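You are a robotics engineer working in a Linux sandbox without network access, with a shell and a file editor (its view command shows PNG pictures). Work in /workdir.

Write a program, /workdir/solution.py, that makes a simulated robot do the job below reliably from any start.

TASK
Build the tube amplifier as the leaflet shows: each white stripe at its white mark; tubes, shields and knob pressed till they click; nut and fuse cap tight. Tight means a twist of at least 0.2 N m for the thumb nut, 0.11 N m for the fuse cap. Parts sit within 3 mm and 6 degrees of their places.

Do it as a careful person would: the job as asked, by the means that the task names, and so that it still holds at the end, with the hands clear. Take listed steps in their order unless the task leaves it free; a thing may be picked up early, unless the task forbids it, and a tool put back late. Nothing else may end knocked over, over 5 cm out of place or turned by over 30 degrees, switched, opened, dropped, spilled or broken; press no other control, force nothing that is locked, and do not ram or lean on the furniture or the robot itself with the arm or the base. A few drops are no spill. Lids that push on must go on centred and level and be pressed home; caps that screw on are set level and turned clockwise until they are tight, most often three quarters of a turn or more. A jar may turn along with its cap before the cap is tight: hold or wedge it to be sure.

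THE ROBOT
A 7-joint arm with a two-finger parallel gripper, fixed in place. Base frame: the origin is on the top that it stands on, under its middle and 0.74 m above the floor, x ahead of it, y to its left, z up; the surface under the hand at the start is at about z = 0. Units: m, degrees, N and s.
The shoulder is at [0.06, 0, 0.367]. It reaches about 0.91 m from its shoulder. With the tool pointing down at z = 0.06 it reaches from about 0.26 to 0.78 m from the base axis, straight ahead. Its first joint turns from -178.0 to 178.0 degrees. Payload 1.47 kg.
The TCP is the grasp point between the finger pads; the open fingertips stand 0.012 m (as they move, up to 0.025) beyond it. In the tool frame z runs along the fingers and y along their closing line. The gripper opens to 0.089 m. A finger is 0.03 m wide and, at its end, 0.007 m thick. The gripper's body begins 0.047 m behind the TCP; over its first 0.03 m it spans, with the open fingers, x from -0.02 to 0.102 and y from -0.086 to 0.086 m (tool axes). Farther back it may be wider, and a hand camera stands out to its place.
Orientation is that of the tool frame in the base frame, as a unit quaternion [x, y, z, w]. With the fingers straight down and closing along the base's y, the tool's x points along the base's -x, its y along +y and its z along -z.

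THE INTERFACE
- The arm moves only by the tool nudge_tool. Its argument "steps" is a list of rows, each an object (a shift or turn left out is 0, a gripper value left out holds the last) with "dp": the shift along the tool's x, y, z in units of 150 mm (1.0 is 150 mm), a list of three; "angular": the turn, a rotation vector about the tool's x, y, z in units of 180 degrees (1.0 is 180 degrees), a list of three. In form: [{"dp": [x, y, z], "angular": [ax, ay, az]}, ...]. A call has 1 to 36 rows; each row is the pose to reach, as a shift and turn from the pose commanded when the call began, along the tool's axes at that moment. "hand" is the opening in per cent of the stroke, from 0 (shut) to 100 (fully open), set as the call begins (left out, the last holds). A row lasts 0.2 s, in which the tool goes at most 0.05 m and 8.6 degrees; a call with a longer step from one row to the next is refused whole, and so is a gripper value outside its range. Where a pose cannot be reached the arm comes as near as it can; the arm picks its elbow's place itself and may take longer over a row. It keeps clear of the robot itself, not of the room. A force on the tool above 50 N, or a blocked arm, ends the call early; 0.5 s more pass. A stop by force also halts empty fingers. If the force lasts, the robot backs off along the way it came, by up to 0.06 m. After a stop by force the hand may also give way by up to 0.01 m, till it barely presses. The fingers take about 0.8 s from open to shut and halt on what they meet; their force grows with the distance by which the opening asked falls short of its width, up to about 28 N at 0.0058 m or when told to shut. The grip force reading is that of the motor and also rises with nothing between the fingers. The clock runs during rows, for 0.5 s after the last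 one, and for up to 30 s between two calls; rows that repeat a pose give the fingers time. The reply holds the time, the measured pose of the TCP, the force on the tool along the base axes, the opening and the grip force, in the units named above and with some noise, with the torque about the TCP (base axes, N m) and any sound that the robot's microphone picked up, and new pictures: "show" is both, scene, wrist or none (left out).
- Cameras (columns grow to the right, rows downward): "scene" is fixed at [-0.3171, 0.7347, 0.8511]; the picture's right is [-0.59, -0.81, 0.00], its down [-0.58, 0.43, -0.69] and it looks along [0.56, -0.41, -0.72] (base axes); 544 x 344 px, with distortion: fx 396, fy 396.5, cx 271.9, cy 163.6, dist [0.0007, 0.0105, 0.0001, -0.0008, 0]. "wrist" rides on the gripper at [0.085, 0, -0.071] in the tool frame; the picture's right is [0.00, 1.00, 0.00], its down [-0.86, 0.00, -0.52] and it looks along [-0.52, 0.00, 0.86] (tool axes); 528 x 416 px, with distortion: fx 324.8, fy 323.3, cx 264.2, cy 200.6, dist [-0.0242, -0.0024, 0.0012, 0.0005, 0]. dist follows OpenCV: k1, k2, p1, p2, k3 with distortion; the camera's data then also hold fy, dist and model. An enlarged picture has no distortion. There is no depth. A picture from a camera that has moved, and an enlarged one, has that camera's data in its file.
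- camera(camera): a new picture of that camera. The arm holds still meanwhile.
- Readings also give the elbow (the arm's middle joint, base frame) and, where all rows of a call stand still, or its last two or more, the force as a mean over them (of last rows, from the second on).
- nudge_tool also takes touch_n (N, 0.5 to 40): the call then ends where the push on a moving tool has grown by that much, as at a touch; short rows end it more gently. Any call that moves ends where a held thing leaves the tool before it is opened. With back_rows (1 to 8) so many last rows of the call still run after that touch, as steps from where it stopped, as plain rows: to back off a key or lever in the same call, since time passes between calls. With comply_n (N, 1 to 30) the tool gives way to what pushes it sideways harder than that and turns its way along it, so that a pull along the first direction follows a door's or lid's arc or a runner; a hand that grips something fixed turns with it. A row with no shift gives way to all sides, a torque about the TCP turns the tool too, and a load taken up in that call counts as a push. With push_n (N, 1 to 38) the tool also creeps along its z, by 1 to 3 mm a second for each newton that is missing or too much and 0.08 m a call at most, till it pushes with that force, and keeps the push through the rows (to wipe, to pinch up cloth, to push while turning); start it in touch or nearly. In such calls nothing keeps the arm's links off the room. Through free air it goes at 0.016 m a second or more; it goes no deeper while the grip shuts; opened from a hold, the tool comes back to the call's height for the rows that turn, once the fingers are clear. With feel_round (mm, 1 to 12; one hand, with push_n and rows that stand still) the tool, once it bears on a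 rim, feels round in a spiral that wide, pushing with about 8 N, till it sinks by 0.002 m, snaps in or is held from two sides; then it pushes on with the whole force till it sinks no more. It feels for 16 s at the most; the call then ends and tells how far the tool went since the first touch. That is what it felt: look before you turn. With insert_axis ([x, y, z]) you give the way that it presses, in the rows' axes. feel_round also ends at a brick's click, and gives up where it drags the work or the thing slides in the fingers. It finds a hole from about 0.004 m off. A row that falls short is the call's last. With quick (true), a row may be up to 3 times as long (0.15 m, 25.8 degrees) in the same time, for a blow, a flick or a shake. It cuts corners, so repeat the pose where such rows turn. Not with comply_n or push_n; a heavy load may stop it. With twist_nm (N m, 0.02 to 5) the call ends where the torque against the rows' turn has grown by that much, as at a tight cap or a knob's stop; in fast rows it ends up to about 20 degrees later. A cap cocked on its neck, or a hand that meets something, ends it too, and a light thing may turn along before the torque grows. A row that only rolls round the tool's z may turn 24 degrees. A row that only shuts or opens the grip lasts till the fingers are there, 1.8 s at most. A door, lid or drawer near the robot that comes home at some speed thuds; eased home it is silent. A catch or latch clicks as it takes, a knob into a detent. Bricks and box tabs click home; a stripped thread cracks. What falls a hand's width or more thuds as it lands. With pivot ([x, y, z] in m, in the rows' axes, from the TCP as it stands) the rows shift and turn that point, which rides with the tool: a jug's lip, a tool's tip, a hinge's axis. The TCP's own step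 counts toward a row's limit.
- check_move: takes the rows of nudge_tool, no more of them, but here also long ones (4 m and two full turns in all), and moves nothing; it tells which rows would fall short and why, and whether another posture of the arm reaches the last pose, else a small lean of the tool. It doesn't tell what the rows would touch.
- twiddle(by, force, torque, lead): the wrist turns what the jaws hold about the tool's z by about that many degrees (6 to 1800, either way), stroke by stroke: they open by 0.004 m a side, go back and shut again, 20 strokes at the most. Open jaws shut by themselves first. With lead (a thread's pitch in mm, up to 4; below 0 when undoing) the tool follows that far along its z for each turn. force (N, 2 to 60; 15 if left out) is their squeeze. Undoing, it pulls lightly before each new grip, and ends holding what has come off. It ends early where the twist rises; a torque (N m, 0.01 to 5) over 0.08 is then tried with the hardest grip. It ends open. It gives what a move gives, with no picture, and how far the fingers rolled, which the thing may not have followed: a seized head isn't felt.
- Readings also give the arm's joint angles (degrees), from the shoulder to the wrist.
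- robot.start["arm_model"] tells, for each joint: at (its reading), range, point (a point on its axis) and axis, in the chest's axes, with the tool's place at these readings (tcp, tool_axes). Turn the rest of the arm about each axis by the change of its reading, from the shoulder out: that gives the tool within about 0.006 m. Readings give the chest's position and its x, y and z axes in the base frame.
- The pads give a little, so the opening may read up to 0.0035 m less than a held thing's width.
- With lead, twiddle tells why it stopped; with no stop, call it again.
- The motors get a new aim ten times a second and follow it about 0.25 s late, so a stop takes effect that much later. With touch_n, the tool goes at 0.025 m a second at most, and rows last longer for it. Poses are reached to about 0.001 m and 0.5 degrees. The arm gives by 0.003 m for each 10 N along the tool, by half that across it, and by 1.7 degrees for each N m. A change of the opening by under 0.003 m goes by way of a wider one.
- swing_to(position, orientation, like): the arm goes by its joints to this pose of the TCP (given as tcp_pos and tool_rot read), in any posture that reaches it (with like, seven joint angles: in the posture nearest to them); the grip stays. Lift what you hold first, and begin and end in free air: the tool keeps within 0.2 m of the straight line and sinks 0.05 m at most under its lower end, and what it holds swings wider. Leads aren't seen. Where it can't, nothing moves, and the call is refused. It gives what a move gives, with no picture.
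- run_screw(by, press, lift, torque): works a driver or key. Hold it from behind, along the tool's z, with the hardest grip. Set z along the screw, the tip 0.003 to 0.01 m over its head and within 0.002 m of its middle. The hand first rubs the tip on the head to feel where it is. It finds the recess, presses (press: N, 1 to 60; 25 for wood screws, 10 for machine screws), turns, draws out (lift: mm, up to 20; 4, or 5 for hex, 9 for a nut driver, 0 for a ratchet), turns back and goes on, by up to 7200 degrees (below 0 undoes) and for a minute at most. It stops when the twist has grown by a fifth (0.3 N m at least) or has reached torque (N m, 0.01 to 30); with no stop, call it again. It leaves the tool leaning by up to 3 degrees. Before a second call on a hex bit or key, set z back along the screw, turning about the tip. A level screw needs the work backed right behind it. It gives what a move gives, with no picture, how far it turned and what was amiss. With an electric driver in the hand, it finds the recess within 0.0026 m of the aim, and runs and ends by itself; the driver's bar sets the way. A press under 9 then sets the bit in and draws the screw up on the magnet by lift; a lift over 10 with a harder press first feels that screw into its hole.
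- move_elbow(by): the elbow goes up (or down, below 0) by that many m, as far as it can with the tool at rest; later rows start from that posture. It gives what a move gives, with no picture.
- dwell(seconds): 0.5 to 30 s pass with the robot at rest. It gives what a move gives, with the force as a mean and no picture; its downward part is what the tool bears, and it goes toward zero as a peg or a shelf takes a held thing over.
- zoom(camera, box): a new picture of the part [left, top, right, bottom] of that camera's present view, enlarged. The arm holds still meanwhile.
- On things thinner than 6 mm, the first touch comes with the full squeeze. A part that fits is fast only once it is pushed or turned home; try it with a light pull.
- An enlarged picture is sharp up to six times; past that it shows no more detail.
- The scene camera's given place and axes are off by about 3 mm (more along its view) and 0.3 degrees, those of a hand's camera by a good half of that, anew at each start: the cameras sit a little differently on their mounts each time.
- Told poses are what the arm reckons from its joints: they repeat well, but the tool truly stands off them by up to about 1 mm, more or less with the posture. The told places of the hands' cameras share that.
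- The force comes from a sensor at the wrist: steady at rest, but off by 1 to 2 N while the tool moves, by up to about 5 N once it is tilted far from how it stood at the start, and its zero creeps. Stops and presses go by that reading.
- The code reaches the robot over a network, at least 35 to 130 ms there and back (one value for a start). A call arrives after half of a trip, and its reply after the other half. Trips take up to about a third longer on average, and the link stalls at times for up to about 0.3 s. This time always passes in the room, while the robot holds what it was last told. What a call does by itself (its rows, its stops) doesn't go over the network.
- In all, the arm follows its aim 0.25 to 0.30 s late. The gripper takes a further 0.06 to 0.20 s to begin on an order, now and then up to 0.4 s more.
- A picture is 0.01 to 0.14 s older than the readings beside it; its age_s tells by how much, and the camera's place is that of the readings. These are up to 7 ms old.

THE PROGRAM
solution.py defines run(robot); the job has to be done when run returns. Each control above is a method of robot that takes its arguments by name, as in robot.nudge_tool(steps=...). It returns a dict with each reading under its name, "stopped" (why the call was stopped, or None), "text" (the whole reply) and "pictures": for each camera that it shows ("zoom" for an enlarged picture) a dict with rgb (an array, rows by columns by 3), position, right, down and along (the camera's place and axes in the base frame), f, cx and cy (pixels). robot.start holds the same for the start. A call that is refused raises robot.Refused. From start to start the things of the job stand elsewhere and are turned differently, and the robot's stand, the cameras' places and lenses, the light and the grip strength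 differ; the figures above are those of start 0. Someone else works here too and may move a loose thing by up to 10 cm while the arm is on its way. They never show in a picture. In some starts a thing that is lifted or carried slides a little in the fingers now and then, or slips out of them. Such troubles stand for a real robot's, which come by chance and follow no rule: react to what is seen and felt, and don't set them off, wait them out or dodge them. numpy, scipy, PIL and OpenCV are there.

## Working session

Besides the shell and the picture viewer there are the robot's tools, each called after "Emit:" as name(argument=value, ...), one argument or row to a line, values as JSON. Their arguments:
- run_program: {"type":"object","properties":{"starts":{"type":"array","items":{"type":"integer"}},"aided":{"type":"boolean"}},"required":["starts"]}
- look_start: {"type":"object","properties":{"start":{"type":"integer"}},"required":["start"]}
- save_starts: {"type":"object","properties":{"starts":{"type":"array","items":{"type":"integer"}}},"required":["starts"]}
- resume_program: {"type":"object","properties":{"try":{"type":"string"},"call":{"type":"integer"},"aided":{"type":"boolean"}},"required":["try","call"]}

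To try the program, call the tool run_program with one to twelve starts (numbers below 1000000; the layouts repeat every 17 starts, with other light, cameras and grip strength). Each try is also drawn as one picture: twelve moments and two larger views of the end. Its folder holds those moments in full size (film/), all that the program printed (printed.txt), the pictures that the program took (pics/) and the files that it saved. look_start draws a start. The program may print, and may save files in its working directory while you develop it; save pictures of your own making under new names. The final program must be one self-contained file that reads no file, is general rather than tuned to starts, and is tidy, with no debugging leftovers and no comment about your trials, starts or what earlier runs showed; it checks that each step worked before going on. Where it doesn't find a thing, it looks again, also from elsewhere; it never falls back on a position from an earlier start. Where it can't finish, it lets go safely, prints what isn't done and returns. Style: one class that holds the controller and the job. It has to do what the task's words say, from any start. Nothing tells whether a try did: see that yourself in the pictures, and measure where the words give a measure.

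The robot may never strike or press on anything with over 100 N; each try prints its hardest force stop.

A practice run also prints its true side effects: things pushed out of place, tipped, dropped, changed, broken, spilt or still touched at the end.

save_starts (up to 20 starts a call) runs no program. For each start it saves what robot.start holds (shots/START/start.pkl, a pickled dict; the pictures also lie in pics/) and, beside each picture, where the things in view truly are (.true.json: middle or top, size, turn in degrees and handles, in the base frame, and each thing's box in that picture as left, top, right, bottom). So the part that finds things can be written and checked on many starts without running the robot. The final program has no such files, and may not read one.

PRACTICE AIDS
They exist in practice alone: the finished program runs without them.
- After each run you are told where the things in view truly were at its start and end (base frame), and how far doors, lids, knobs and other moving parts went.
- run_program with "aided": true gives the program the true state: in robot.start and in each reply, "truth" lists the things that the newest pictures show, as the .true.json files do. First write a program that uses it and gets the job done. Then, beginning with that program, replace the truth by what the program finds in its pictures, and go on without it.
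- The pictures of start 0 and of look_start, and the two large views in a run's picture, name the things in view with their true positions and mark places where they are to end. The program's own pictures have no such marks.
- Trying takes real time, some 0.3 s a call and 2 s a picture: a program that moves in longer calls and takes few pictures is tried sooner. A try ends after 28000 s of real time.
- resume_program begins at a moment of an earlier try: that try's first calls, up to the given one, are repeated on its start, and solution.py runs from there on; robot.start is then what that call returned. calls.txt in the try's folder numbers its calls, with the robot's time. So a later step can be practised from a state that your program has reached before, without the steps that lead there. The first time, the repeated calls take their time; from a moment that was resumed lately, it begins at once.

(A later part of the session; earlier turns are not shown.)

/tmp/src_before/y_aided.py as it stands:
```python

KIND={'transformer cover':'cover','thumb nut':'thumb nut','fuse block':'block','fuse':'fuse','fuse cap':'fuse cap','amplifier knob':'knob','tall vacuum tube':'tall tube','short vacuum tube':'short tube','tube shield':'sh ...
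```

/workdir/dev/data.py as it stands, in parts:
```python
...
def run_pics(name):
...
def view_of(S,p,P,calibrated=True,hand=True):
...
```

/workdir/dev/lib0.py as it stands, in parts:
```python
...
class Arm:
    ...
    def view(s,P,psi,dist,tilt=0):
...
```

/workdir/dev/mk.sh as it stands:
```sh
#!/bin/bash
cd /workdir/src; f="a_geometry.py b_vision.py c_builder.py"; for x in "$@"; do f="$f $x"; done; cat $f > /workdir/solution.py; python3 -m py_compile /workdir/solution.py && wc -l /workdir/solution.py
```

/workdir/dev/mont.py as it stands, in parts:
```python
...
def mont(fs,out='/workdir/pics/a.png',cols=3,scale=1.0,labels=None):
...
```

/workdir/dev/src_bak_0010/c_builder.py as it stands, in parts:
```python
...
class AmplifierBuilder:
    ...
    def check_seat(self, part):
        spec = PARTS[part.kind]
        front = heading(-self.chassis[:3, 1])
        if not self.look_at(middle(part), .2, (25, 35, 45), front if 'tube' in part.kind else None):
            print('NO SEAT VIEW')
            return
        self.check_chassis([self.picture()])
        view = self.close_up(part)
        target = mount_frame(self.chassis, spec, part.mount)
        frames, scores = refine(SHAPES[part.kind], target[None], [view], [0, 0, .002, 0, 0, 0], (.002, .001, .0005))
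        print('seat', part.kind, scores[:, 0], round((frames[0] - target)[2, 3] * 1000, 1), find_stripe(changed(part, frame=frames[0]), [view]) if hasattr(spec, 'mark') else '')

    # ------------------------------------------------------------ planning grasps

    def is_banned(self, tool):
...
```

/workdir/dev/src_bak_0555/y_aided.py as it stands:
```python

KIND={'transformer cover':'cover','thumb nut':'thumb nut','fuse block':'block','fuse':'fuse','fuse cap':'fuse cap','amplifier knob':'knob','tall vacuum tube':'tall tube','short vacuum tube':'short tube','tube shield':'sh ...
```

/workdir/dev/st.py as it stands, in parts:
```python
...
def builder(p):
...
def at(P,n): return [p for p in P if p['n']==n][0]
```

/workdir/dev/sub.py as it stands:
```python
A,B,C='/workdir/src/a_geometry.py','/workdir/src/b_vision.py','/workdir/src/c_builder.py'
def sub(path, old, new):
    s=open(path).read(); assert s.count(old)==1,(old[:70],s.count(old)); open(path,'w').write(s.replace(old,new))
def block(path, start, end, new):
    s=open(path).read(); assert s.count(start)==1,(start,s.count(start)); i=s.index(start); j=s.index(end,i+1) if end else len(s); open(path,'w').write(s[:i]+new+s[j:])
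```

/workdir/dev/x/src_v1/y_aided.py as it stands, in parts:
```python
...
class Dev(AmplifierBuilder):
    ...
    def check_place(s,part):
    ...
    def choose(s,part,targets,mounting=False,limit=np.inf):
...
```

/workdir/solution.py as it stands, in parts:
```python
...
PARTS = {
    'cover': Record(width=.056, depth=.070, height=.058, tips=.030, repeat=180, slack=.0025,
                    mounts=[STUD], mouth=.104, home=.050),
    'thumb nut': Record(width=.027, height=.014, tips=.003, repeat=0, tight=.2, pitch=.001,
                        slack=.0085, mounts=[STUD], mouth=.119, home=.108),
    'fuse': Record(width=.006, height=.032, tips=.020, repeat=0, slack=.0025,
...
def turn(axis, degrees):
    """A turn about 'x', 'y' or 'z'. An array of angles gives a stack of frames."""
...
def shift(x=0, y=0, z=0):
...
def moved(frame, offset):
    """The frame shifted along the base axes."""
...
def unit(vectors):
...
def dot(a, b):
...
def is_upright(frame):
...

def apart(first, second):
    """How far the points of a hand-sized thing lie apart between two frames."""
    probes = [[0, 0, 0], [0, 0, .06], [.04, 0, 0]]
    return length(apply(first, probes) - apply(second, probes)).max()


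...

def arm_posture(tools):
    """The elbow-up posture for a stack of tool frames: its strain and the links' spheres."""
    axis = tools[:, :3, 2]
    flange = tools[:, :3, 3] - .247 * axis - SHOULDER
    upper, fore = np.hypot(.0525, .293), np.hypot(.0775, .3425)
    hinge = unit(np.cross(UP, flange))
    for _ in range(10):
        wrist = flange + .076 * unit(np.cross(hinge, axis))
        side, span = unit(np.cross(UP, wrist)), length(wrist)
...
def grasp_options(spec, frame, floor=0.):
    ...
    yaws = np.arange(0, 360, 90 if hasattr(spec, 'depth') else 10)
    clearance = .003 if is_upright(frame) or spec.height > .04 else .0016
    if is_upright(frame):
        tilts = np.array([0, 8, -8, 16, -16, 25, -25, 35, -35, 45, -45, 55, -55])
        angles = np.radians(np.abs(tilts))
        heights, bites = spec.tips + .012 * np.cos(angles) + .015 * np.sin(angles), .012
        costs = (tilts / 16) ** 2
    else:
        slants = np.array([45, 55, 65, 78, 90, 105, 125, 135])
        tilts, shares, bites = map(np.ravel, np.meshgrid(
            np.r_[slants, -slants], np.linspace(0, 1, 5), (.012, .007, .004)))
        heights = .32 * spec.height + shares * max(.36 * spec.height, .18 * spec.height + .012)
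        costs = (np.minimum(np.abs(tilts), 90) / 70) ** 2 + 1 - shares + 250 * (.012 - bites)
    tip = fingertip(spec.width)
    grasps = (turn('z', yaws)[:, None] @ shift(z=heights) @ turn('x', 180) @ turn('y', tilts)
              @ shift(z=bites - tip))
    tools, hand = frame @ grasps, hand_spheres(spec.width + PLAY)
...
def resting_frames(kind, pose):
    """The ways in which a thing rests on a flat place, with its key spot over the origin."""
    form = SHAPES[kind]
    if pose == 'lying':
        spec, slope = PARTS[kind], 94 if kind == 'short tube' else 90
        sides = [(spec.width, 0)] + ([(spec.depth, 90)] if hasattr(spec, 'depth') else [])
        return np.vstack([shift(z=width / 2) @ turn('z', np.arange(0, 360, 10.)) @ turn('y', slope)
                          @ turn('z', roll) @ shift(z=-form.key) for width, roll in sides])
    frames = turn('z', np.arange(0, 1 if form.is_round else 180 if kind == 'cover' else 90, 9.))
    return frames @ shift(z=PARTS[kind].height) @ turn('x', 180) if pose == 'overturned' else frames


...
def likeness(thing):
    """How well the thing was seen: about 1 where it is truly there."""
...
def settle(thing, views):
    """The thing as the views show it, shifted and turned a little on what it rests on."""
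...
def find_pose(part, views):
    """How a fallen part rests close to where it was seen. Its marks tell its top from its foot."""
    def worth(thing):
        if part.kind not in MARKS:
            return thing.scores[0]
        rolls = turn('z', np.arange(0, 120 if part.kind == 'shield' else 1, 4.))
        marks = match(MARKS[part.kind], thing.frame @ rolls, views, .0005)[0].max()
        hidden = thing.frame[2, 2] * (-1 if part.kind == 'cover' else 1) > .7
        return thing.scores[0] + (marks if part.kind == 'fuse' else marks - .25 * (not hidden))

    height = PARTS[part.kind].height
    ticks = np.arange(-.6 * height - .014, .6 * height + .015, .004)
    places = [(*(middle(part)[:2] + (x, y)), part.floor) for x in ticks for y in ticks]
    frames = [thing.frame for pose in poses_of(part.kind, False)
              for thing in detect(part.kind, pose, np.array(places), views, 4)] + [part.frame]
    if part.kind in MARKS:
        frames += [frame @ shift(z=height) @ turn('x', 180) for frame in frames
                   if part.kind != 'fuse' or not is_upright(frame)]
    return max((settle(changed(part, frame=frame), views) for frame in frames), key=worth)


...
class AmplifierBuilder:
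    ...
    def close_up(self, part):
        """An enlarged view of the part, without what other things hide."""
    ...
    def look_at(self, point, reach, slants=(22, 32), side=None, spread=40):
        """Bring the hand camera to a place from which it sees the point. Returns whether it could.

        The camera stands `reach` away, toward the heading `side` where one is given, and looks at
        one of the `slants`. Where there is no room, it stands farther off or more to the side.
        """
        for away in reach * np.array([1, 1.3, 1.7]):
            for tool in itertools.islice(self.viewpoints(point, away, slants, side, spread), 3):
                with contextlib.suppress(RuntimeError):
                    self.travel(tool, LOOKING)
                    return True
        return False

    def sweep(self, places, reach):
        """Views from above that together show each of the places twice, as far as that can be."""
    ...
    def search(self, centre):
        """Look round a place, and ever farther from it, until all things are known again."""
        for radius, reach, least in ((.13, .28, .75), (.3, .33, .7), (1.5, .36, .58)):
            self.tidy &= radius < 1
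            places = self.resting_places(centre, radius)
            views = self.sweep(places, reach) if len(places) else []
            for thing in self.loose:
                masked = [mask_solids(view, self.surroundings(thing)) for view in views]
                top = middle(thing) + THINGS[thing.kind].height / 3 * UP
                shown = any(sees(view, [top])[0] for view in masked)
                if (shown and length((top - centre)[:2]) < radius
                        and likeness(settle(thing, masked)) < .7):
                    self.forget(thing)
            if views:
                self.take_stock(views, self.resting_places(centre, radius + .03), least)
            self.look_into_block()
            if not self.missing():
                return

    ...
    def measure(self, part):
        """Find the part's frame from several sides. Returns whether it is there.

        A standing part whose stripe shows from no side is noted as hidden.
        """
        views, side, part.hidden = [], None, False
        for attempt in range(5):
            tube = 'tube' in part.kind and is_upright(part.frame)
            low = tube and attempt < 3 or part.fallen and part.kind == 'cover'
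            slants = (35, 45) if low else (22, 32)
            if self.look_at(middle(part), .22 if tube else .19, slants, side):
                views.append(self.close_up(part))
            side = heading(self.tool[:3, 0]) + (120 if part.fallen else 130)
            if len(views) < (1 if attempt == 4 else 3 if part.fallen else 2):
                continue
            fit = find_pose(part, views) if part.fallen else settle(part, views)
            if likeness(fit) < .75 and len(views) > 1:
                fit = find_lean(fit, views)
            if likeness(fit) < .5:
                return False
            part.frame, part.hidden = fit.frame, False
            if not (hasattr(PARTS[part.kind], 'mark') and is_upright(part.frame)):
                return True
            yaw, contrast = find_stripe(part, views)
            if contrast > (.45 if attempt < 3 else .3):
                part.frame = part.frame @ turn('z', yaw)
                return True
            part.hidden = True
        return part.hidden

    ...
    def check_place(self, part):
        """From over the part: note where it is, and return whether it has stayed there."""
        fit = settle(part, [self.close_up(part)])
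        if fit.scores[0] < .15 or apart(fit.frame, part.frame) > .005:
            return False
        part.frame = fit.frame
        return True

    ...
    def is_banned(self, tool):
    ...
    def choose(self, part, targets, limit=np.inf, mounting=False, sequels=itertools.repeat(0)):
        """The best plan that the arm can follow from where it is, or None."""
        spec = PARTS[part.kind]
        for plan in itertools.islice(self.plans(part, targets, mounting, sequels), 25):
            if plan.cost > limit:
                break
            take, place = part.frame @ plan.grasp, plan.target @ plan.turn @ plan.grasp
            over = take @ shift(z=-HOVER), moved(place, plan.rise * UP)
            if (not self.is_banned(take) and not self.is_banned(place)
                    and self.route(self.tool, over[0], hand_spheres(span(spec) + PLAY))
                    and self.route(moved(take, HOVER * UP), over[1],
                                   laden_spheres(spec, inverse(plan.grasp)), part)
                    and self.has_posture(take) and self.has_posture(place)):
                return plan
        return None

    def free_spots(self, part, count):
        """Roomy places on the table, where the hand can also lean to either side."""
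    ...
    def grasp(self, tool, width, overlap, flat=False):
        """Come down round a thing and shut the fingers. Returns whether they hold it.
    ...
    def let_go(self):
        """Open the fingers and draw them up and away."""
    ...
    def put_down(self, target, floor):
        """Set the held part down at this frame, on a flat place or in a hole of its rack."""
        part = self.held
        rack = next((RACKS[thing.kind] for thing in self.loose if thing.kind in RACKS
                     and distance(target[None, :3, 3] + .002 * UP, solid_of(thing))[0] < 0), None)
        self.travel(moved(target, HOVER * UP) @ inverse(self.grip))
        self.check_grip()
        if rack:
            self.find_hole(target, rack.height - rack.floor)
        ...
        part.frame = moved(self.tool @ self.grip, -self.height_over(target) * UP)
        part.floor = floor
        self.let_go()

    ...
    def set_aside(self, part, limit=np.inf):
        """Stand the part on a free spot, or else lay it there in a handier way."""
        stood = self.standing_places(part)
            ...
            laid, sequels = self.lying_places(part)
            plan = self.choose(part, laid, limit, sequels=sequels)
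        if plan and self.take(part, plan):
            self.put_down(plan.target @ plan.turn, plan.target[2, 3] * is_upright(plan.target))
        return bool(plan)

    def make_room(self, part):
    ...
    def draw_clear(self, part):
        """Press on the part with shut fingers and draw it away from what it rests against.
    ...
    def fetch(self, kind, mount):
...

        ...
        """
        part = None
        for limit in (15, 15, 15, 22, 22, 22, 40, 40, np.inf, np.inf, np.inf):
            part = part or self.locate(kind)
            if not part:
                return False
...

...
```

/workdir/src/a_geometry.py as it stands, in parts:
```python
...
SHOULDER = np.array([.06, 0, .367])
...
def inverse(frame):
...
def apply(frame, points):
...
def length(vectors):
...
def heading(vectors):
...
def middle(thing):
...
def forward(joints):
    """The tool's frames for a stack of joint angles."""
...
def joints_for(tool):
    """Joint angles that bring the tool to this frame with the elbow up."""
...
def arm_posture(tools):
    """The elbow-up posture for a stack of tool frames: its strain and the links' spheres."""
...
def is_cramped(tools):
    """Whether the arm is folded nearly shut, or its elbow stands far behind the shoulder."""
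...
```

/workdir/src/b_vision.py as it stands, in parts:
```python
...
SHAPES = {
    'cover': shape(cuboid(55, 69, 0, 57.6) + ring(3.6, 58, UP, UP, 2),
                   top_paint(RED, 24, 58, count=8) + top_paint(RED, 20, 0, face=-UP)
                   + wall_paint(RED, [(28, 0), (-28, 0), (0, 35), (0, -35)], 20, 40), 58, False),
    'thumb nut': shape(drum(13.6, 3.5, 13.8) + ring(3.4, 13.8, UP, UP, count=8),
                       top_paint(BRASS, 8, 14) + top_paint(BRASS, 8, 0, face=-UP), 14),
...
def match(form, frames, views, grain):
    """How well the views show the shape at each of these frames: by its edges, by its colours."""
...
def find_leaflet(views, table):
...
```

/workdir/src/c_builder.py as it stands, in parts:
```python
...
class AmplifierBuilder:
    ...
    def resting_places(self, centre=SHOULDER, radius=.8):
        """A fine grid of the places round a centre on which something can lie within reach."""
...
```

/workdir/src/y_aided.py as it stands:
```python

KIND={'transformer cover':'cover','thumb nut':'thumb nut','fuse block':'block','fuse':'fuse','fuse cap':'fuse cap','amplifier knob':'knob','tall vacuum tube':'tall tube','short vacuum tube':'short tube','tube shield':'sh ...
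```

View /workdir/runs/041_start250/film/11_1070s.png

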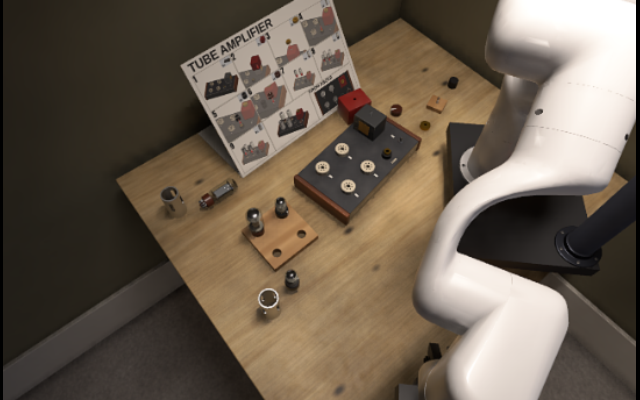

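```bash
cd /workdir; dev/mk.sh y_aided.py; cat > /tmp/t1.py <<'E'
import sys; sys.path[:0]=['/workdir/dev']
from st import *
P=run_pics('041_start250')
L=[p for p in P if 'sweep' in p['who']]
last=[p for p in P if any(S.KIND.get(t['name'])=='cover' for t in p['truth'])][-1]
t=[t for t in last['truth'] if S.KIND.get(t['name'])=='cover'][0]; print(last['n'],t)
b=builder(last)
print('in chassis',apply(inverse(b.chassis),[t['centre']]),'in leaflet',apply(inverse(b.leaflet),[t['centre']]))
pl=b.resting_places(); d=length((pl-t['centre'])[:,:2]); print(d.min(),pl[d.argmin()])
seen=[p for p in P if p['n']>330 and any(S.KIND.get(t['name'])=='cover' for t in p['truth'])]
print([p['n'] for p in seen])
mont([p['file'] for p in seen[-40::7]],labels=[p['n'] for p in seen[-40::7]],scale=.8)
E
python3 /tmp/t1.py
```

```text
2154 /workdir/solution.py
657 {'name': 'transformer cover', 'centre': [0.367, -0.22, 0.029], 'size': [0.056, 0.07, 0.058], 'yaw': 126.0, 'tilt': 0, 'foot_top_z': [0.0, 0.058]}
in chassis [[0.133 0.121 0.029]] in leaflet [[ 0.143 -0.087  0.029]]
0.007193424051162715 [ 0.361 -0.216  0.   ]
[332, 335, 337, 340, 342, 346, 348, 351, 354, 357, 359, 363, 366, 369, 371, 373, 377, 380, 384, 387, 392, 407, 411, 414, 419, 424, 429, 433, 437, 439, 443, 446, 450, 454, 456, 459, 462, 465, 469, 472, 475, 479, 482, 486, 489, 492, 496, 499, 502, 506, 511, 516, 521, 526, 529, 533, 537, 542, 544, 547, 551, 554, 558, 561, 564, 567, 586, 591, 595, 597, 599, 602, 606, 608, 611, 615, 617, 621, 630, 635, 639, 641, 644, 647, 651, 654, 657]
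```

View /workdir/pics/a.png

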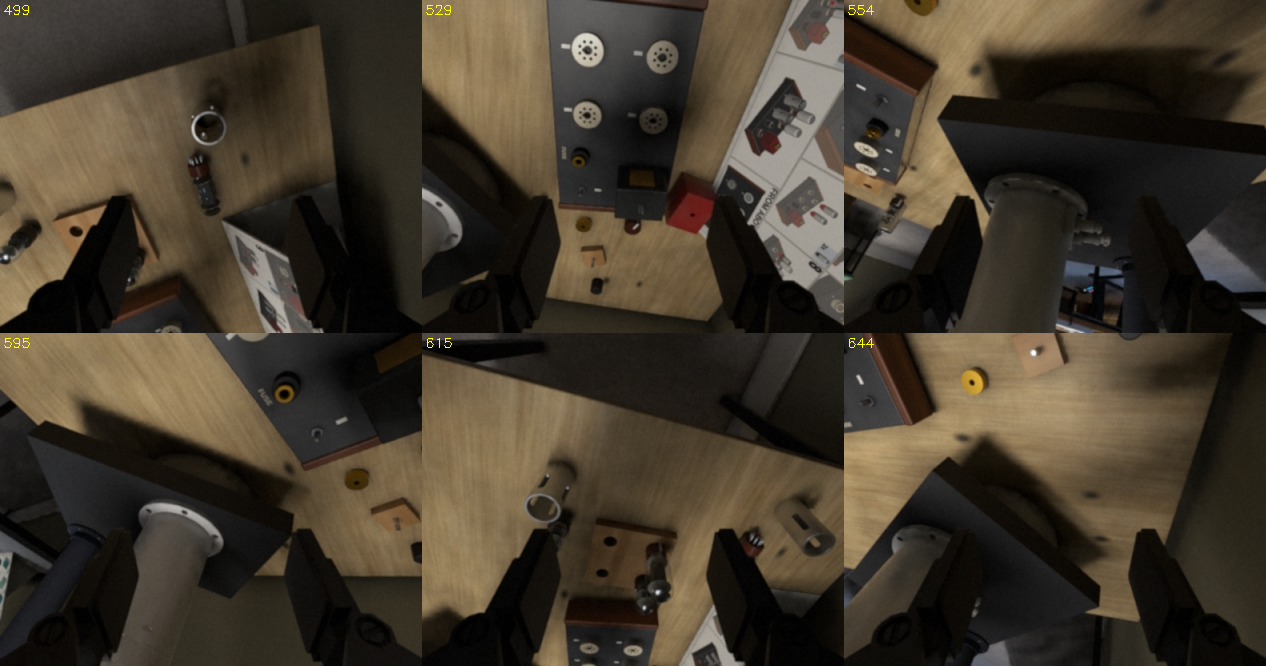

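```bash
cd /workdir; sed -n '/^621 /,/^630 /p' runs/041_start250/log.txt | cut -c1-300; echo; sed -n '/^812 /,/^817 /p' runs/041_start243/log.txt | cut -c1-250; cat > /tmp/t2.py <<'E'
import sys; sys.path[:0]=['/workdir/dev']
from st import *
for run,q in (('041_start243',[(-84,3,-20,164,77,58,-164),(-142,25,36,158,78,41,-175),(-161,48,55,157,72,17,-175)]),):
    P=run_pics(run); p=at(P,818); b=builder(p)
    T=forward(np.array(q,float)); print(T[:,:3,3],T[:,:3,2])
    st,(links,r),_=arm_posture(T); print(st,is_cramped(T),links[:,0]-SHOULDER,links[:,2]-SHOULDER)
    print([joints_for(t).round() for t in T])
    print('table',b.table[:3,3],heading(b.table[:3,0]),'chassis',b.chassis[:3,3])
E
python3 /tmp/t2.py
```

```text
621 locate/search/sweep camera
622 sweep/look_at/travel 13 {'hand': 78.65} t999 p 656.2 72.0 583.8 F -0.1 1.4 1.0 Mz -0.05 o69.6 q 7 40 0 18 0 110 -53 ['out of reach, approached as far as the arm can: row 9 (row 9: the arm is stretched; short by 0.019 m and 0.0 degrees)']
623 look_at/travel/swing swing_to REFUSED it found no way there; nothing moved
624 look_at/travel/swing 0  t1002 p 335.8 -85.0 749.9 F 0.3 1.3 0.9 Mz -0.04 o69.6 q -15 -10 -6 50 6 128 -113 
625 look_at/travel/swing swing_to REFUSED it found no way there; nothing moved
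626 sweep/look_at/travel 16  t1008 p -81.0 -21.9 626.4 F -0.3 1.2 1.3 Mz -0.04 o69.6 q 70 -63 21 90 13 146 -43 ['the forearm leant on something, up to 33 N', 'hardest press of base, trunk or arm so far: 32 N', 'stopped in row 14: the arm was blocked (forearm on something']
627 sweep/look_at/travel 4 {'hand': 78.65} t1010 p 48.4 -30.0 706.4 F -0.2 1.5 1.1 Mz -0.05 o69.6 q 83 -49 9 72 -10 153 -54 ['hardest press of base, trunk or arm so far: 32 N']
628 look_at/travel/swing 0  t1015 p -77.9 11.9 327.6 F -0.3 1.3 1.0 Mz -0.04 o69.6 q -173 -63 -4 160 -6 95 66 ['hardest press of base, trunk or arm so far: 32 N']
629 sweep/look_at/travel 5  t1017 p -249.6 35.6 247.4 F -0.7 1.6 1.2 Mz -0.05 o69.6 q -151 -18 -32 145 -15 63 68 ['hardest press of base, trunk or arm so far: 32 N']
630 locate/search/sweep camera

812 locate/inspect/measure zoom
measure knob [0.7178 0.7556] like 1.02 moved [ 0.3  0.3 18. ] axis [ 0. -0. -1.]
  truth knob True tilt 180 mine 180 err [ 0.6 -0.5  0. ]
===== knob [ 0.2406 -0.2785  0.018 ] overturned
plan stand knob None
813 choose/has_posture/ask check ['every row is in reach']
814 choose/has_posture/ask check ['every row is in reach']
plan lay knob 3.9/125
815 set_aside/take/travel 2 {'hand': 48.31} t1167 p 253.0 -287.0 140.3 F 0.6 0.8 0.3 Mz 0.01 o42.7 q -59 -1 3 154 0 26 -26 
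816 take/travel/swing 0  t1171 p 157.3 -263.7 139.8 F 0.5 2.0 -0.7 Mz -0.25 o42.7 q -84 3 -20 164 77 58 -164 
817 set_aside/take/travel 2  t1172 p 158.8 -264.1 79.8 F 0.6 1.3 -0.9 Mz -0.17 o42.7 q -142 25 36 158 78 41 -175 
[[ 0.161 -0.26   0.139]
 [ 0.159 -0.267  0.081]
 [ 0.187 -0.267  0.06 ]] [[ 0.808 -0.134 -0.574]
 [ 0.805 -0.146 -0.575]
 [ 0.811 -0.141 -0.567]]
[0.834 0.974 1.181] [False False False] [[-0.055 -0.199 -0.031]
 [-0.055 -0.217 -0.085]
 [-0.029 -0.223 -0.106]] [[-0.017 -0.062  0.291]
 [-0.036 -0.144  0.258]
 [-0.023 -0.172  0.242]]
[array([ -97.,    3.,   -7.,  164.,   77.,   57., -164.]), array([ -97.,   20.,   -6.,  157.,   86.,   57., -177.]), array([-92.,  26.,  -5., 156.,  94.,  58., 179.])]
table [ 0.333 -0.029  0.   ] -135.5278587260415 chassis [ 0.326 -0.098  0.   ]
```

```bash
cd /workdir; cat > /tmp/t3.py <<'E'
import sys; sys.path[:0]=['/workdir/dev']
from st import *
ims=[];lab=[]
for run,kind in (('041_start238','thumb nut'),('041_start239','fuse'),('041_start246','cover')):
    P=run_pics(run); M=[p for p in P if p['who'].endswith('measure') and p['subject']==kind]
    b=builder(M[-1]); 
    part=[t for t in b.loose if t.kind==kind]
    print(run,[ (t.kind,middle(t).round(3),t.frame[:3,2].round(2)) for t in part], 'chassis',apply(inverse(b.chassis),[middle(t) for t in part]),'table',apply(inverse(b.table),[middle(t) for t in part]),'leaflet',apply(inverse(b.leaflet),[middle(t) for t in part]))
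    print([t for t in M[-1]['truth'] if S.KIND.get(t['name'])==kind])
    for p in M[-3:]: ims.append(p['file']); lab.append(f"{run} {p['n']}")
mont(ims,labels=lab,scale=.7)
E
python3 /tmp/t3.py
```

```text
041_start238 [('thumb nut', array([ 0.268, -0.237,  0.007]), array([0., 0., 1.]))] chassis [[0.422 0.011 0.007]] table [[0.456 0.004 0.007]] leaflet [[ 0.464 -0.267  0.007]]
[{'name': 'thumb nut', 'centre': [0.268, -0.238, 0.007], 'size': [0.027, 0.027, 0.014], 'yaw': 146.0, 'tilt': 180, 'foot_top_z': [0.0, 0.014]}]
041_start239 [('fuse', array([ 0.196, -0.135, -0.002]), array([-0.32,  0.95,  0.04]))] chassis [[ 0.178  0.004 -0.002]] table [[ 0.173 -0.024 -0.002]] leaflet [[ 0.254 -0.271 -0.002]]
[{'name': 'fuse', 'centre': [0.206, -0.141, 0.003], 'size': [0.006, 0.006, 0.032], 'yaw': 40.0, 'tilt': 90, 'foot_top_z': [-0.001, 0.008]}]Traceback (most recent call last):
  File "/tmp/t3.py", line 8, in <module>
    print(run,[ (t.kind,middle(t).round(3),t.frame[:3,2].round(2)) for t in part], 'chassis',apply(inverse(b.chassis),[middle(t) for t in part]),'table',apply(inverse(b.table),[middle(t) for t in part]),'leaflet',apply(inverse(b.leaflet),[middle(t) for t in part]))
                                                                                             ~~~~~^^^^^^^^^^^^^^^^^^^^^^^^^^^^^^^^^^^^^^^^^^^^^^
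  File "/workdir/solution.py", line 97, in apply
    return np.asarray(points) @ np.swapaxes(frame[..., :3, :3], -1, -2) + frame[..., None, :3, 3]
           ~~~~~~~~~~~~~~~~~~~^~~~~~~~~~~~~~~~~~~~~~~~~~~~~~~~~~~~~~~~~
ValueError: matmul: Input operand 1 has a mismatch in its core dimension 0, with gufunc signature (n?,k),(k,m?)->(n?,m?) (size 3 is different from 0)
```

View /workdir/pics/a.png

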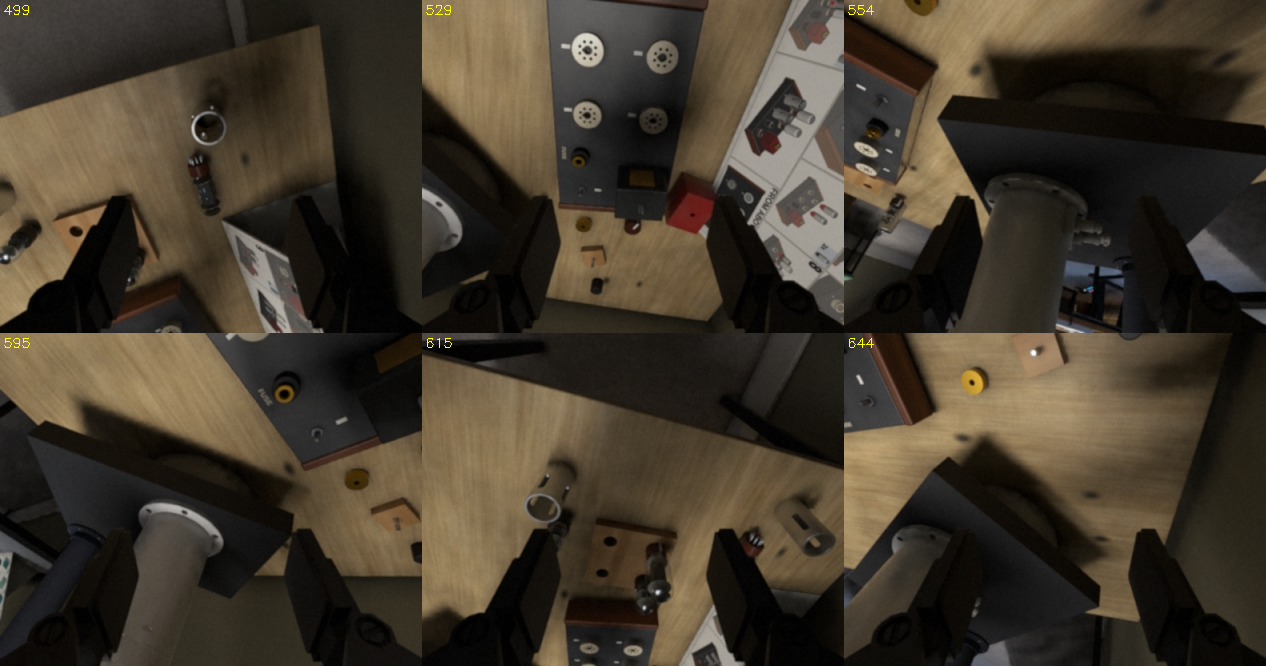

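```bash
cd /workdir; cat > /tmp/t3.py <<'E'
import sys; sys.path[:0]=['/workdir/dev']
from st import *
ims=[];lab=[]
for run,kind in (('041_start238','thumb nut'),('041_start239','fuse'),('041_start246','cover')):
    P=run_pics(run); M=[p for p in P if p['who'].endswith('measure') and p['subject']==kind and any(t.kind==kind for t in builder(p).loose)]
    b=builder(M[-1]); 
    part=[t for t in b.loose if t.kind==kind]
    print(run,[ (t.kind,middle(t).round(3),t.frame[:3,2].round(2)) for t in part], 'chassis',apply(inverse(b.chassis),[middle(t) for t in part]),'table',apply(inverse(b.table),[middle(t) for t in part]),'leaflet',apply(inverse(b.leaflet),[middle(t) for t in part]))
    print([t for t in M[-1]['truth'] if S.KIND.get(t['name'])==kind])
    for p in M[-3:]: ims.append(p['file']); lab.append(f"{run} {p['n']}")
mont(ims,labels=lab,scale=.6)
E
python3 /tmp/t3.py
echo; cat runs/03[89]*/log.txt | grep -E '^[0-9]+ [a-z_/]*(grasp|approach|lower|press_home|put_down) ' | grep ' q ' | sed -E 's/.* q (-?[0-9]+) (-?[0-9]+) (-?[0-9]+) (-?[0-9]+) (-?[0-9]+) (-?[0-9]+) (-?[0-9]+).*/\3/' | awk '{a=$1<0?-$1:$1; h[int(a/10)*10]++} END {for (k in h) print k, h[k]}' | sort -n
echo stress; cat runs/041*/log.txt | grep -E '^[0-9]+ [a-z_/]*(grasp|approach|lower|press_home|put_down) ' | grep ' q ' | sed -E 's/.* q (-?[0-9]+) (-?[0-9]+) (-?[0-9]+) (-?[0-9]+) (-?[0-9]+) (-?[0-9]+) (-?[0-9]+).*/\3/' | awk '{a=$1<0?-$1:$1; h[int(a/10)*10]++} END {for (k in h) print k, h[k]}' | sort -n
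grep -c REFUSED runs/03[89]*/log.txt runs/041*/log.txt | awk -F: '{printf "%s ", $2}'; echo; grep -A1 REFUSED runs/03[89]*/log.txt runs/041*/log.txt | grep -E 'travel [0-9]+' | cut -c1-170
```

```text
041_start238 [('thumb nut', array([ 0.268, -0.237,  0.007]), array([0., 0., 1.]))] chassis [[0.422 0.011 0.007]] table [[0.456 0.004 0.007]] leaflet [[ 0.464 -0.267  0.007]]
[{'name': 'thumb nut', 'centre': [0.268, -0.238, 0.007], 'size': [0.027, 0.027, 0.014], 'yaw': 146.0, 'tilt': 180, 'foot_top_z': [0.0, 0.014]}]
041_start239 [('fuse', array([ 0.196, -0.135, -0.002]), array([-0.32,  0.95,  0.04]))] chassis [[ 0.178  0.004 -0.002]] table [[ 0.173 -0.024 -0.002]] leaflet [[ 0.254 -0.271 -0.002]]
[{'name': 'fuse', 'centre': [0.206, -0.141, 0.003], 'size': [0.006, 0.006, 0.032], 'yaw': 40.0, 'tilt': 90, 'foot_top_z': [-0.001, 0.008]}]
041_start246 [('cover', array([ 0.404, -0.408,  0.035]), array([ 0.84, -0.55,  0.  ]))] chassis [[0.211 0.33  0.035]] table [[0.225 0.299 0.035]] leaflet [[0.234 0.012 0.035]]
[{'name': 'transformer cover', 'centre': [0.404, -0.404, 0.037], 'size': [0.056, 0.07, 0.058], 'yaw': -25.0, 'tilt': 87, 'foot_top_z': [0.0, 0.074]}]

0 1122
10 52
20 5
30 5
40 1
50 1
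stress
0 134
10 17
20 2
30 1
50 5
60 1
1 2 0 0 0 1 2 0 0 1 0 0 0 0 0 3 3 0 0 9 1 1 12 0 
runs/039_start214/log.txt-393 set_aside/put_down/travel 27  t609 p 273.1 -280.7 163.7 F -0.4 -0.9 0.1 Mz -0.01 o35.6 q 44 46 -44 156 -86 59 -170 
runs/041_start238/log.txt-185 measure/look_at/travel 15  t262 p 251.5 -211.9 95.8 F -0.4 -0.8 0.1 Mz 0.05 o69.8 q -82 5 31 158 -175 8 -12 
runs/041_start243/log.txt-448 set_aside/take/travel 20  t657 p 54.4 -318.3 119.9 F 0.6 0.8 -0.8 Mz -0.06 o82.3 q -78 -1 -15 162 78 20 51 
runs/041_start243/log.txt-574 set_aside/put_down/travel 22  t838 p 233.4 299.7 122.7 F 1.1 0.5 -0.8 Mz 0.11 o25.7 q 43 7 2 151 65 39 35 
runs/041_start243/log.txt-877 set_aside/put_down/travel 20  t1263 p 233.4 298.2 123.0 F 0.4 0.4 -0.5 Mz 0.05 o31.7 q 48 7 -3 151 64 40 35 ['hardest press of base, trunk o
runs/041_start250/log.txt-396 sweep/look_at/travel 34  t586 p 493.0 102.9 674.3 F -0.4 0.4 0.3 Mz -0.02 o69.6 q -3 25 51 23 -30 132 -101 ['out of reach, approached as far
runs/041_start250/log.txt-401 sweep/look_at/travel 10  t590 p 584.8 239.9 626.5 F -0.6 1.1 0.2 Mz -0.05 o69.6 q 26 33 4 22 -7 110 -95 ['out of reach, approached as far as
runs/041_start250/log.txt-406 sweep/look_at/travel 7  t594 p 521.7 177.9 445.6 F -0.6 0.8 0.6 Mz -0.01 o69.6 q 13 4 8 93 -1 83 -128 
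runs/041_start250/log.txt-576 sweep/look_at/travel 20  t927 p -46.4 -41.1 756.8 F -0.2 1.0 1.0 Mz -0.02 o69.6 q -124 -4 -25 22 -3 169 49 
runs/041_start250/log.txt-582 sweep/look_at/travel 19  t932 p 42.0 -35.1 755.7 F -0.3 1.1 1.1 Mz -0.03 o69.6 q -172 -18 6 36 8 171 55 ["out of reach, approached as far as
runs/041_start250/log.txt-626 sweep/look_at/travel 16  t1008 p -81.0 -21.9 626.4 F -0.3 1.2 1.3 Mz -0.04 o69.6 q 70 -63 21 90 13 146 -43 ['the forearm leant on something,
```

View /workdir/pics/a.png

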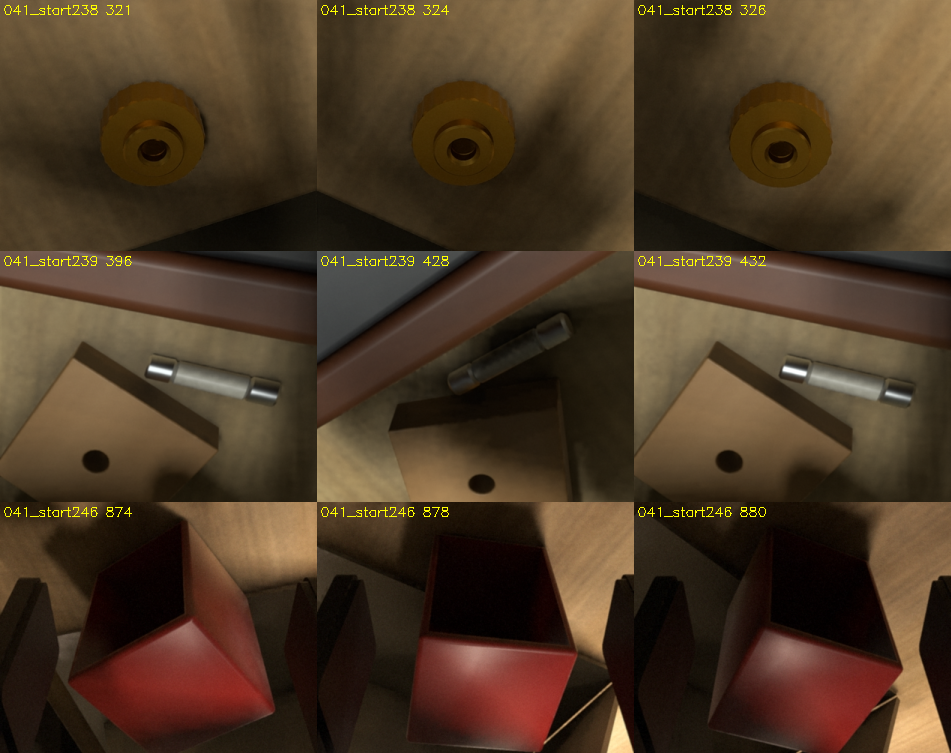

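```bash
cd /workdir; sed -n '/^880 /,/^914 /p' runs/041_start243/log.txt | sed "s/\['hardest.*//" | cut -c1-150 | grep -v look_at; cat > /tmp/t4.py <<'E'
import sys; sys.path[:0]=['/workdir/dev']
from st import *
P=run_pics('041_start250')
b=builder(P[-1])
V=[view_of(S,p,P) for p in P if 500<p['n']<570 and 'sweep' in p['who']]
f,s=find_leaflet(V,b.table); print((inverse(b.leaflet)@f).round(3),s, match(SHAPES['leaflet'],b.leaflet[None],V,.002))
P=run_pics('041_start243'); M=[p for p in P if 878<p['n']<912]
mont([p['file'] for p in M],labels=[f"{p['n']} {p['who']}" for p in M],scale=.6,cols=4)
E
python3 /tmp/t4.py
```

```text
880 fit3/set_aside/put_down 3  t1264 p 235.1 298.5 48.6 F 0.9 0.4 -1.0 Mz 0.1 o31.7 q 43 24 3 145 78 35 19 
881 fit3/set_aside/put_down 1  t1265 p 235.5 298.2 38.3 F 0.9 0.5 -1.0 Mz 0.1 o31.7 q 43 26 3 144 79 34 17 
882 fit3/set_aside/put_down 12 {'touch_n': 2.5} t1268 p 235.4 297.9 30.1 F 0.5 -0.1 0.1 Mz 0.06 o31.7 q 43 28 3 144 80 34 16 
883 put_down/let_go/fingers 1 {'hand': 49.1} t1268 p 235.4 297.9 30.1 F 0.6 0.2 -0.4 Mz 0.05 o43.7 q 43 28 3 144 80 34 16 
884 set_aside/put_down/let_go 4  t1270 p 235.3 297.8 99.8 F 0.4 0.6 -0.6 Mz 0.06 o43.7 q 44 12 2 150 68 38 30 
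887 locate/inspect/measure zoom
890 locate/inspect/measure zoom
893 locate/inspect/measure zoom
measure knob [0.468  0.6724] like 0.71 moved [-8.8 11.5 -7. ] axis [ 0.68 -0.73  0.  ]
measure knob [0.468  0.6724] like 0.71 moved [0. 0. 0.] axis [ 0.68 -0.73  0.  ]
  truth knob True tilt 90 mine 90 err [ 1.3 -0.2 -0.5]
===== knob [0.2202 0.3164 0.0155] lying
894 choose/has_posture/ask check ['every row is in reach']
895 choose/has_posture/ask check ['would fall short: row 1 (row 1: joint 7 at its end (1 is at the shoulder); short by 0.006 m and 11.0 degrees; anoth
plan stand knob 2.2/55
896 set_aside/take/travel 1 {'hand': 48.31} t1286 p 207.8 308.1 113.6 F -0.1 1.0 -0.3 Mz 0.01 o42.7 q 60 4 4 155 -1 20 -130 
897 take/travel/swing 0  t1290 p 274.8 257.4 113.4 F 0.4 0.9 -0.6 Mz 0.09 o42.5 q 39 10 -5 149 57 44 31 
898 set_aside/take/travel 1  t1291 p 275.2 258.1 104.7 F 0.6 0.5 -0.5 Mz 0.06 o42.7 q 35 12 -1 149 58 42 29 
899 set_aside/take/check_place zoom
check_place knob [0.48  0.501] like 0.68 moved [-0.2  0.8  0. ] axis [ 0.7  -0.72  0.  ]
900 require_reach/can_follow/ask check ['every row is in reach']
901 set_aside/take/grasp 2  t1292 p 256.7 277.6 67.5 F 0.5 0.3 -0.5 Mz 0.06 o42.5 q 37 20 3 146 67 37 23 
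902 set_aside/take/grasp 10 {'touch_n': 5} t1295 p 239.9 297.4 30.6 F 0.7 0.6 -0.2 Mz 0.09 o42.5 q 38 28 7 143 76 33 17 
903 take/grasp/fingers 1 {'hand': 0.0} t1297 p 240.1 297.2 30.9 F 0.5 0.5 0.1 Mz 0.06 o31.2 q 38 28 7 143 76 33 17 
904 set_aside/take/lift 5  t1299 p 239.8 297.0 64.7 F 0.5 0.7 -0.2 Mz 0.08 o31.2 q 38 21 6 146 71 35 23 
905 set_aside/take/lift 2  t1300 p 239.5 296.3 121.2 F 0.4 0.2 -1.1 Mz 0.05 o31.2 q 39 8 5 150 61 40 35 
906 set_aside/put_down/travel 3  t1301 p 240.6 296.9 200.7 F 0.7 0.2 -0.6 Mz 0.06 o31.2 q 37 -7 4 151 49 50 50 
907 put_down/travel/swing 0  t1304 p 208.3 317.6 201.2 F 0.8 1.5 -1.2 Mz -0.19 o31.2 q 88 8 5 140 -53 72 150 
908 set_aside/put_down/travel 3  t1306 p 208.5 317.5 117.8 F 0.6 1.8 -1.2 Mz -0.22 o31.2 q 88 23 4 138 -59 65 161 
909 set_aside/put_down/check_grip zoom
check_grip knob [ 0.   0.  -1.5] [ 0. -0. -0.]
910 require_reach/can_follow/ask check ['every row is in reach']
911 fit3/set_aside/put_down 3  t1307 p 208.4 316.4 43.6 F 0.6 1.3 -0.9 Mz -0.16 o31.2 q 88 37 3 132 -64 61 170 
912 fit3/set_aside/put_down 1  t1308 p 210.0 316.7 33.2 F 0.5 2.0 -0.4 Mz -0.24 o31.2 q 88 39 2 131 -65 60 170 
913 fit3/set_aside/put_down 12 {'touch_n': 2.5} t1310 p 209.9 316.7 30.2 F 0.4 1.8 0.0 Mz -0.19 o31.2 q 88 40 2 131 -65 60 170 
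914 put_down/let_go/fingers 1 {'hand': 48.54} t1311 p 209.9 316.6 30.2 F 0.7 1.2 -0.4 Mz -0.16 o43.2 q 88 40 2 131 -65 60 170 
[[ 0.995 -0.102  0.    -0.007]
 [ 0.102  0.995  0.     0.031]
 [ 0.     0.     1.     0.   ]
 [ 0.     0.     0.     1.   ]] 0.6988072639834731 [[ 0.003]
 [-0.008]]
```

View /workdir/pics/a.png

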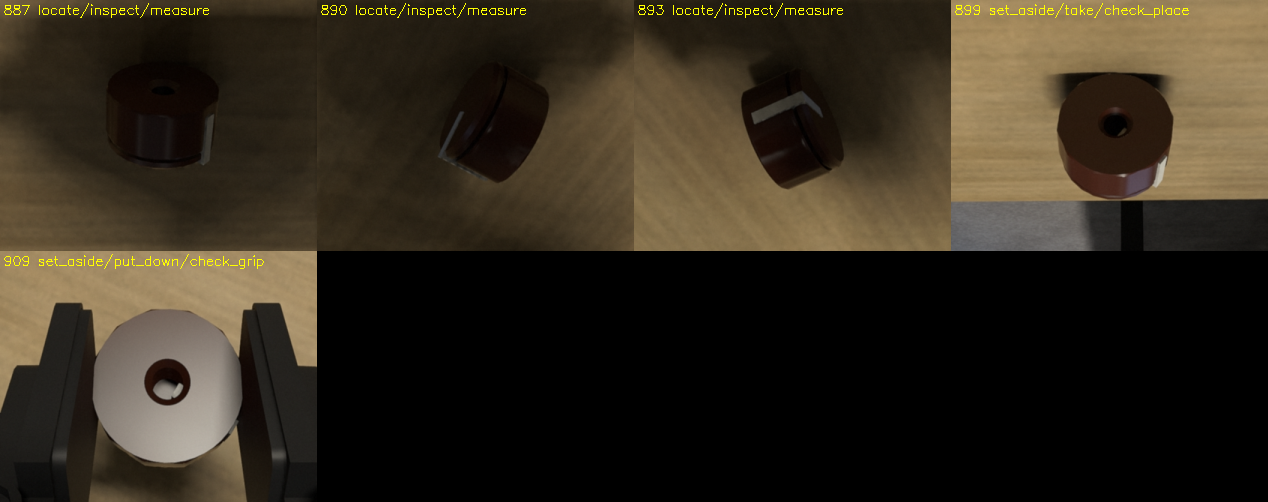

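```bash
cd /workdir; cp -r src dev/src_bak_0900; dev/mk.sh >/dev/null; cp solution.py dev/final_v2b.py; cat > /tmp/e1.py <<'E'
import sys; sys.path[:0]=['/workdir/dev']
from sub import *
sub(C,'''        fit = settle(part, [self.close_up(part)])
        if fit.scores[0] < .15''','''        view = self.close_up(part)
        fit, sight = settle(part, [view]), unit(view.frame[:3, 3] - middle(part))
        if sight[2] < .35:
            # From low down, it hardly shows how far away the part is.
            level = unit(sight * [1, 1, 0])
            fit.frame = moved(fit.frame, dot((part.frame - fit.frame)[:3, 3], level) * level)
        if fit.scores[0] < .15''')
sub(A,"slants = np.array([45, 55, 65, 78, 90, 105, 125, 135])","slants = np.array([45, 55, 65, 78, 90, 105, 125, 135, 155, 175])")
sub(C,'''"""Stand the part on a free spot, or else lay it there in a handier way."""''','''"""Stand the part on a free spot, or else put it there in a handier way or as it is."""''')
sub(C,'''            plan = self.choose(part, laid, limit, sequels=sequels)
''','''            plan = self.choose(part, laid, limit, sequels=sequels)
        if not plan and part.frame[2, 2] < -.7:
            rest = resting_frames(part.kind, 'overturned')[0]
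            plan = self.choose(part, moved(rest, self.free_spots(part, 3)), limit)
''')
sub(C,"for away in reach * np.array([1, 1.3, 1.7]):","for away in (reach, reach + .06, reach + .14):")
sub(A,'''def arm_posture(tools):''','''def is_wound_up(tool):
    """Whether the last joint is at its stop, so that the arm would swing its elbow out."""
    return abs(joints_for(tool)[6]) > 170


def arm_posture(tools):''')
sub(C,'''            if (not self.is_banned(take) and not self.is_banned(place)
''','''            if (not self.is_banned(take) and not self.is_banned(place)
                    and (mounting or not any(map(is_wound_up, (take, place, *over))))
''')
sub(C,'''            views = self.sweep(places, reach) if len(places) else []
''','''            views = self.sweep(places, reach) if len(places) else []
            if views and radius > 1:
                self.leaflet, _ = max((self.leaflet, .6), find_leaflet(views, self.table),
                                      key=lambda fit: fit[1])
''')
sub(C,'''            if likeness(fit) < .5:
                return False
            part.frame, part.hidden = fit.frame, False
''','''            if likeness(fit) < .5:
                return False
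            toppled = not part.fallen and dot(fit.frame[:3, 2], part.frame[:3, 2]) < .7
            part.frame, part.hidden = fit.frame, False
            if toppled:
                part.fallen = True
                continue
''')
sub(C,'''        part.floor = floor
        self.let_go()''','''        part.floor, part.laid = floor, True
        self.let_go()''')
sub(B,'''    """How a fallen part rests close to where it was seen. Its marks tell its top from its foot."""
''','''    """How a fallen part rests close to where it was seen.

    Its marks tell its top from its foot, and so does the way in which the hand has laid it.
    """
''')
sub(B,'''        hidden = thing.frame[2, 2] *''','''        marks += .07 * hasattr(part, 'laid') * dot(thing.frame[:3, 2], part.frame[:3, 2])
        hidden = thing.frame[2, 2] *''')
sub(A,'''def apart(first, second):''','''def end_for_end(frame, kind):
    """The frame of a part that lies in the same place with its top and foot exchanged."""
    return frame @ shift(z=PARTS[kind].height) @ turn('x', 180)


def apart(first, second):''')
sub(B,"return frames @ shift(z=PARTS[kind].height) @ turn('x', 180) if pose == 'overturned' else frames","return end_for_end(frames, kind) if pose == 'overturned' else frames")
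sub(B,"frames += [frame @ shift(z=height) @ turn('x', 180) for frame in frames","frames += [end_for_end(frame, part.kind) for frame in frames")
sub(C,'''                part = None
        if part and part.fallen:''','''                part = None
            elif kind == 'fuse' and not is_upright(part.frame):
                part.frame = end_for_end(part.frame, kind)
        if part and part.fallen:''')
E
python3 /tmp/e1.py; awk 'length>100' src/[abc]_*.py; dev/mk.sh y_aided.py
cat > /tmp/t5.py <<'E'
import sys,time; sys.path[:0]=['/workdir/dev']
from st import *
class Rob:
    Refused=ValueError
    def check_move(s,**k): return {'text':'every row is in reach'}
def show(p): return None if not p else ('cost %.1f tilt %.0f'%(p.cost,np.degrees(np.arccos(np.clip(-p.grasp[2,2],-1,1)))),p.target[:3,3],p.target[:3,2])
def plan_for(b,part,limit):
    b.robot=Rob(); got=[]; b.take=lambda part,plan: got.append(plan)
    t=time.time(); b.set_aside(part,limit); print(limit,show(got[0] if got else None),'%.1fs'%(time.time()-t))
    return got and got[0]
# nut by the wall
P=run_pics('041_start238'); M=[p for p in P if p['who'].endswith('measure') and p['subject']=='thumb nut'][-3:]
b=builder(M[-1]); part=[t for t in b.loose if t.kind=='thumb nut'][0]
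part.frame=find_pose(part,[view_of(S,p,P) for p in M]).frame; print(part.frame[:3,2])
for limit in (15,22,40): plan_for(b,part,limit)
# knob
P=run_pics('041_start243'); p=at(P,818); b=builder(p); part=[t for t in b.loose if t.kind=='knob'][0]
pl=plan_for(b,part,15); print(joints_for(part.frame@pl.grasp))
p=at(P,931); b=builder(p); part=[t for t in b.loose if t.kind=='knob'][0]; f=part.frame.copy()
b.close_up=lambda part: view_of(S,p,P); print(b.check_place(part),(part.frame-f)[:3,3]*1000)
M=[at(P,n) for n in (887,890,893)]; b=builder(M[-1]); part=[t for t in b.loose if t.kind=='knob'][0]; V=[view_of(S,p,P) for p in M]
print('laid axis',part.frame[:3,2],'without',find_pose(part,V).frame[:3,2]); part.laid=True; print('with',find_pose(part,V).frame[:3,2])
# fuse
P=run_pics('041_start239'); M=[p for p in P if p['who'].endswith('measure') and p['subject']=='fuse'][-4:]
b=builder(M[-1]); part=[t for t in b.loose if t.kind=='fuse'][0]; part.fallen=True
fit=find_pose(part,[view_of(S,p,P) for p in M]); print(middle(fit),fit.frame[:3,2],likeness(fit)); part.frame=fit.frame
for limit in (15,40,np.inf):
    plan_for(b,part,limit); part.frame=end_for_end(part.frame,'fuse'); plan_for(b,part,limit)
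b.travel=lambda *a: (_ for _ in ()).throw(KeyError('would draw'))
try: print('draw',b.draw_clear(part))
except KeyError as e: print(e)
P=run_pics('041_start254'); M=[p for p in P if p['who'].endswith('measure') and p['subject']=='fuse' and 'sweep' not in p['who']]
print([p['n'] for p in M])
E
python3 /tmp/t5.py
```

```text
2186 /workdir/solution.py
[ 0. -0. -1.]
15 None 2.3s
22 None 2.3s
40 None 2.3s
15 ('cost 3.8 tilt 155', array([0.216, 0.319, 0.022]), array([ 0.675, -0.737,  0.   ])) 2.9s
[-57.56   31.246  -0.025 131.453   1.536  42.292   1.05 ]
True [0.856 0.309 0.   ]
laid axis [-0.678  0.735 -0.   ] without [ 0.683 -0.731  0.   ]
with [-0.67   0.742  0.   ]
[ 0.206 -0.141  0.003] [-0.648  0.762  0.   ] 1.06671290703611
15 None 1.3s
15 None 1.3s
40 None 1.2s
40 None 1.2s
inf None 1.2s
inf None 1.2s
draw False
[597, 601, 652, 656, 660, 699, 703, 743, 747, 796, 800, 804, 828, 831, 834]
```

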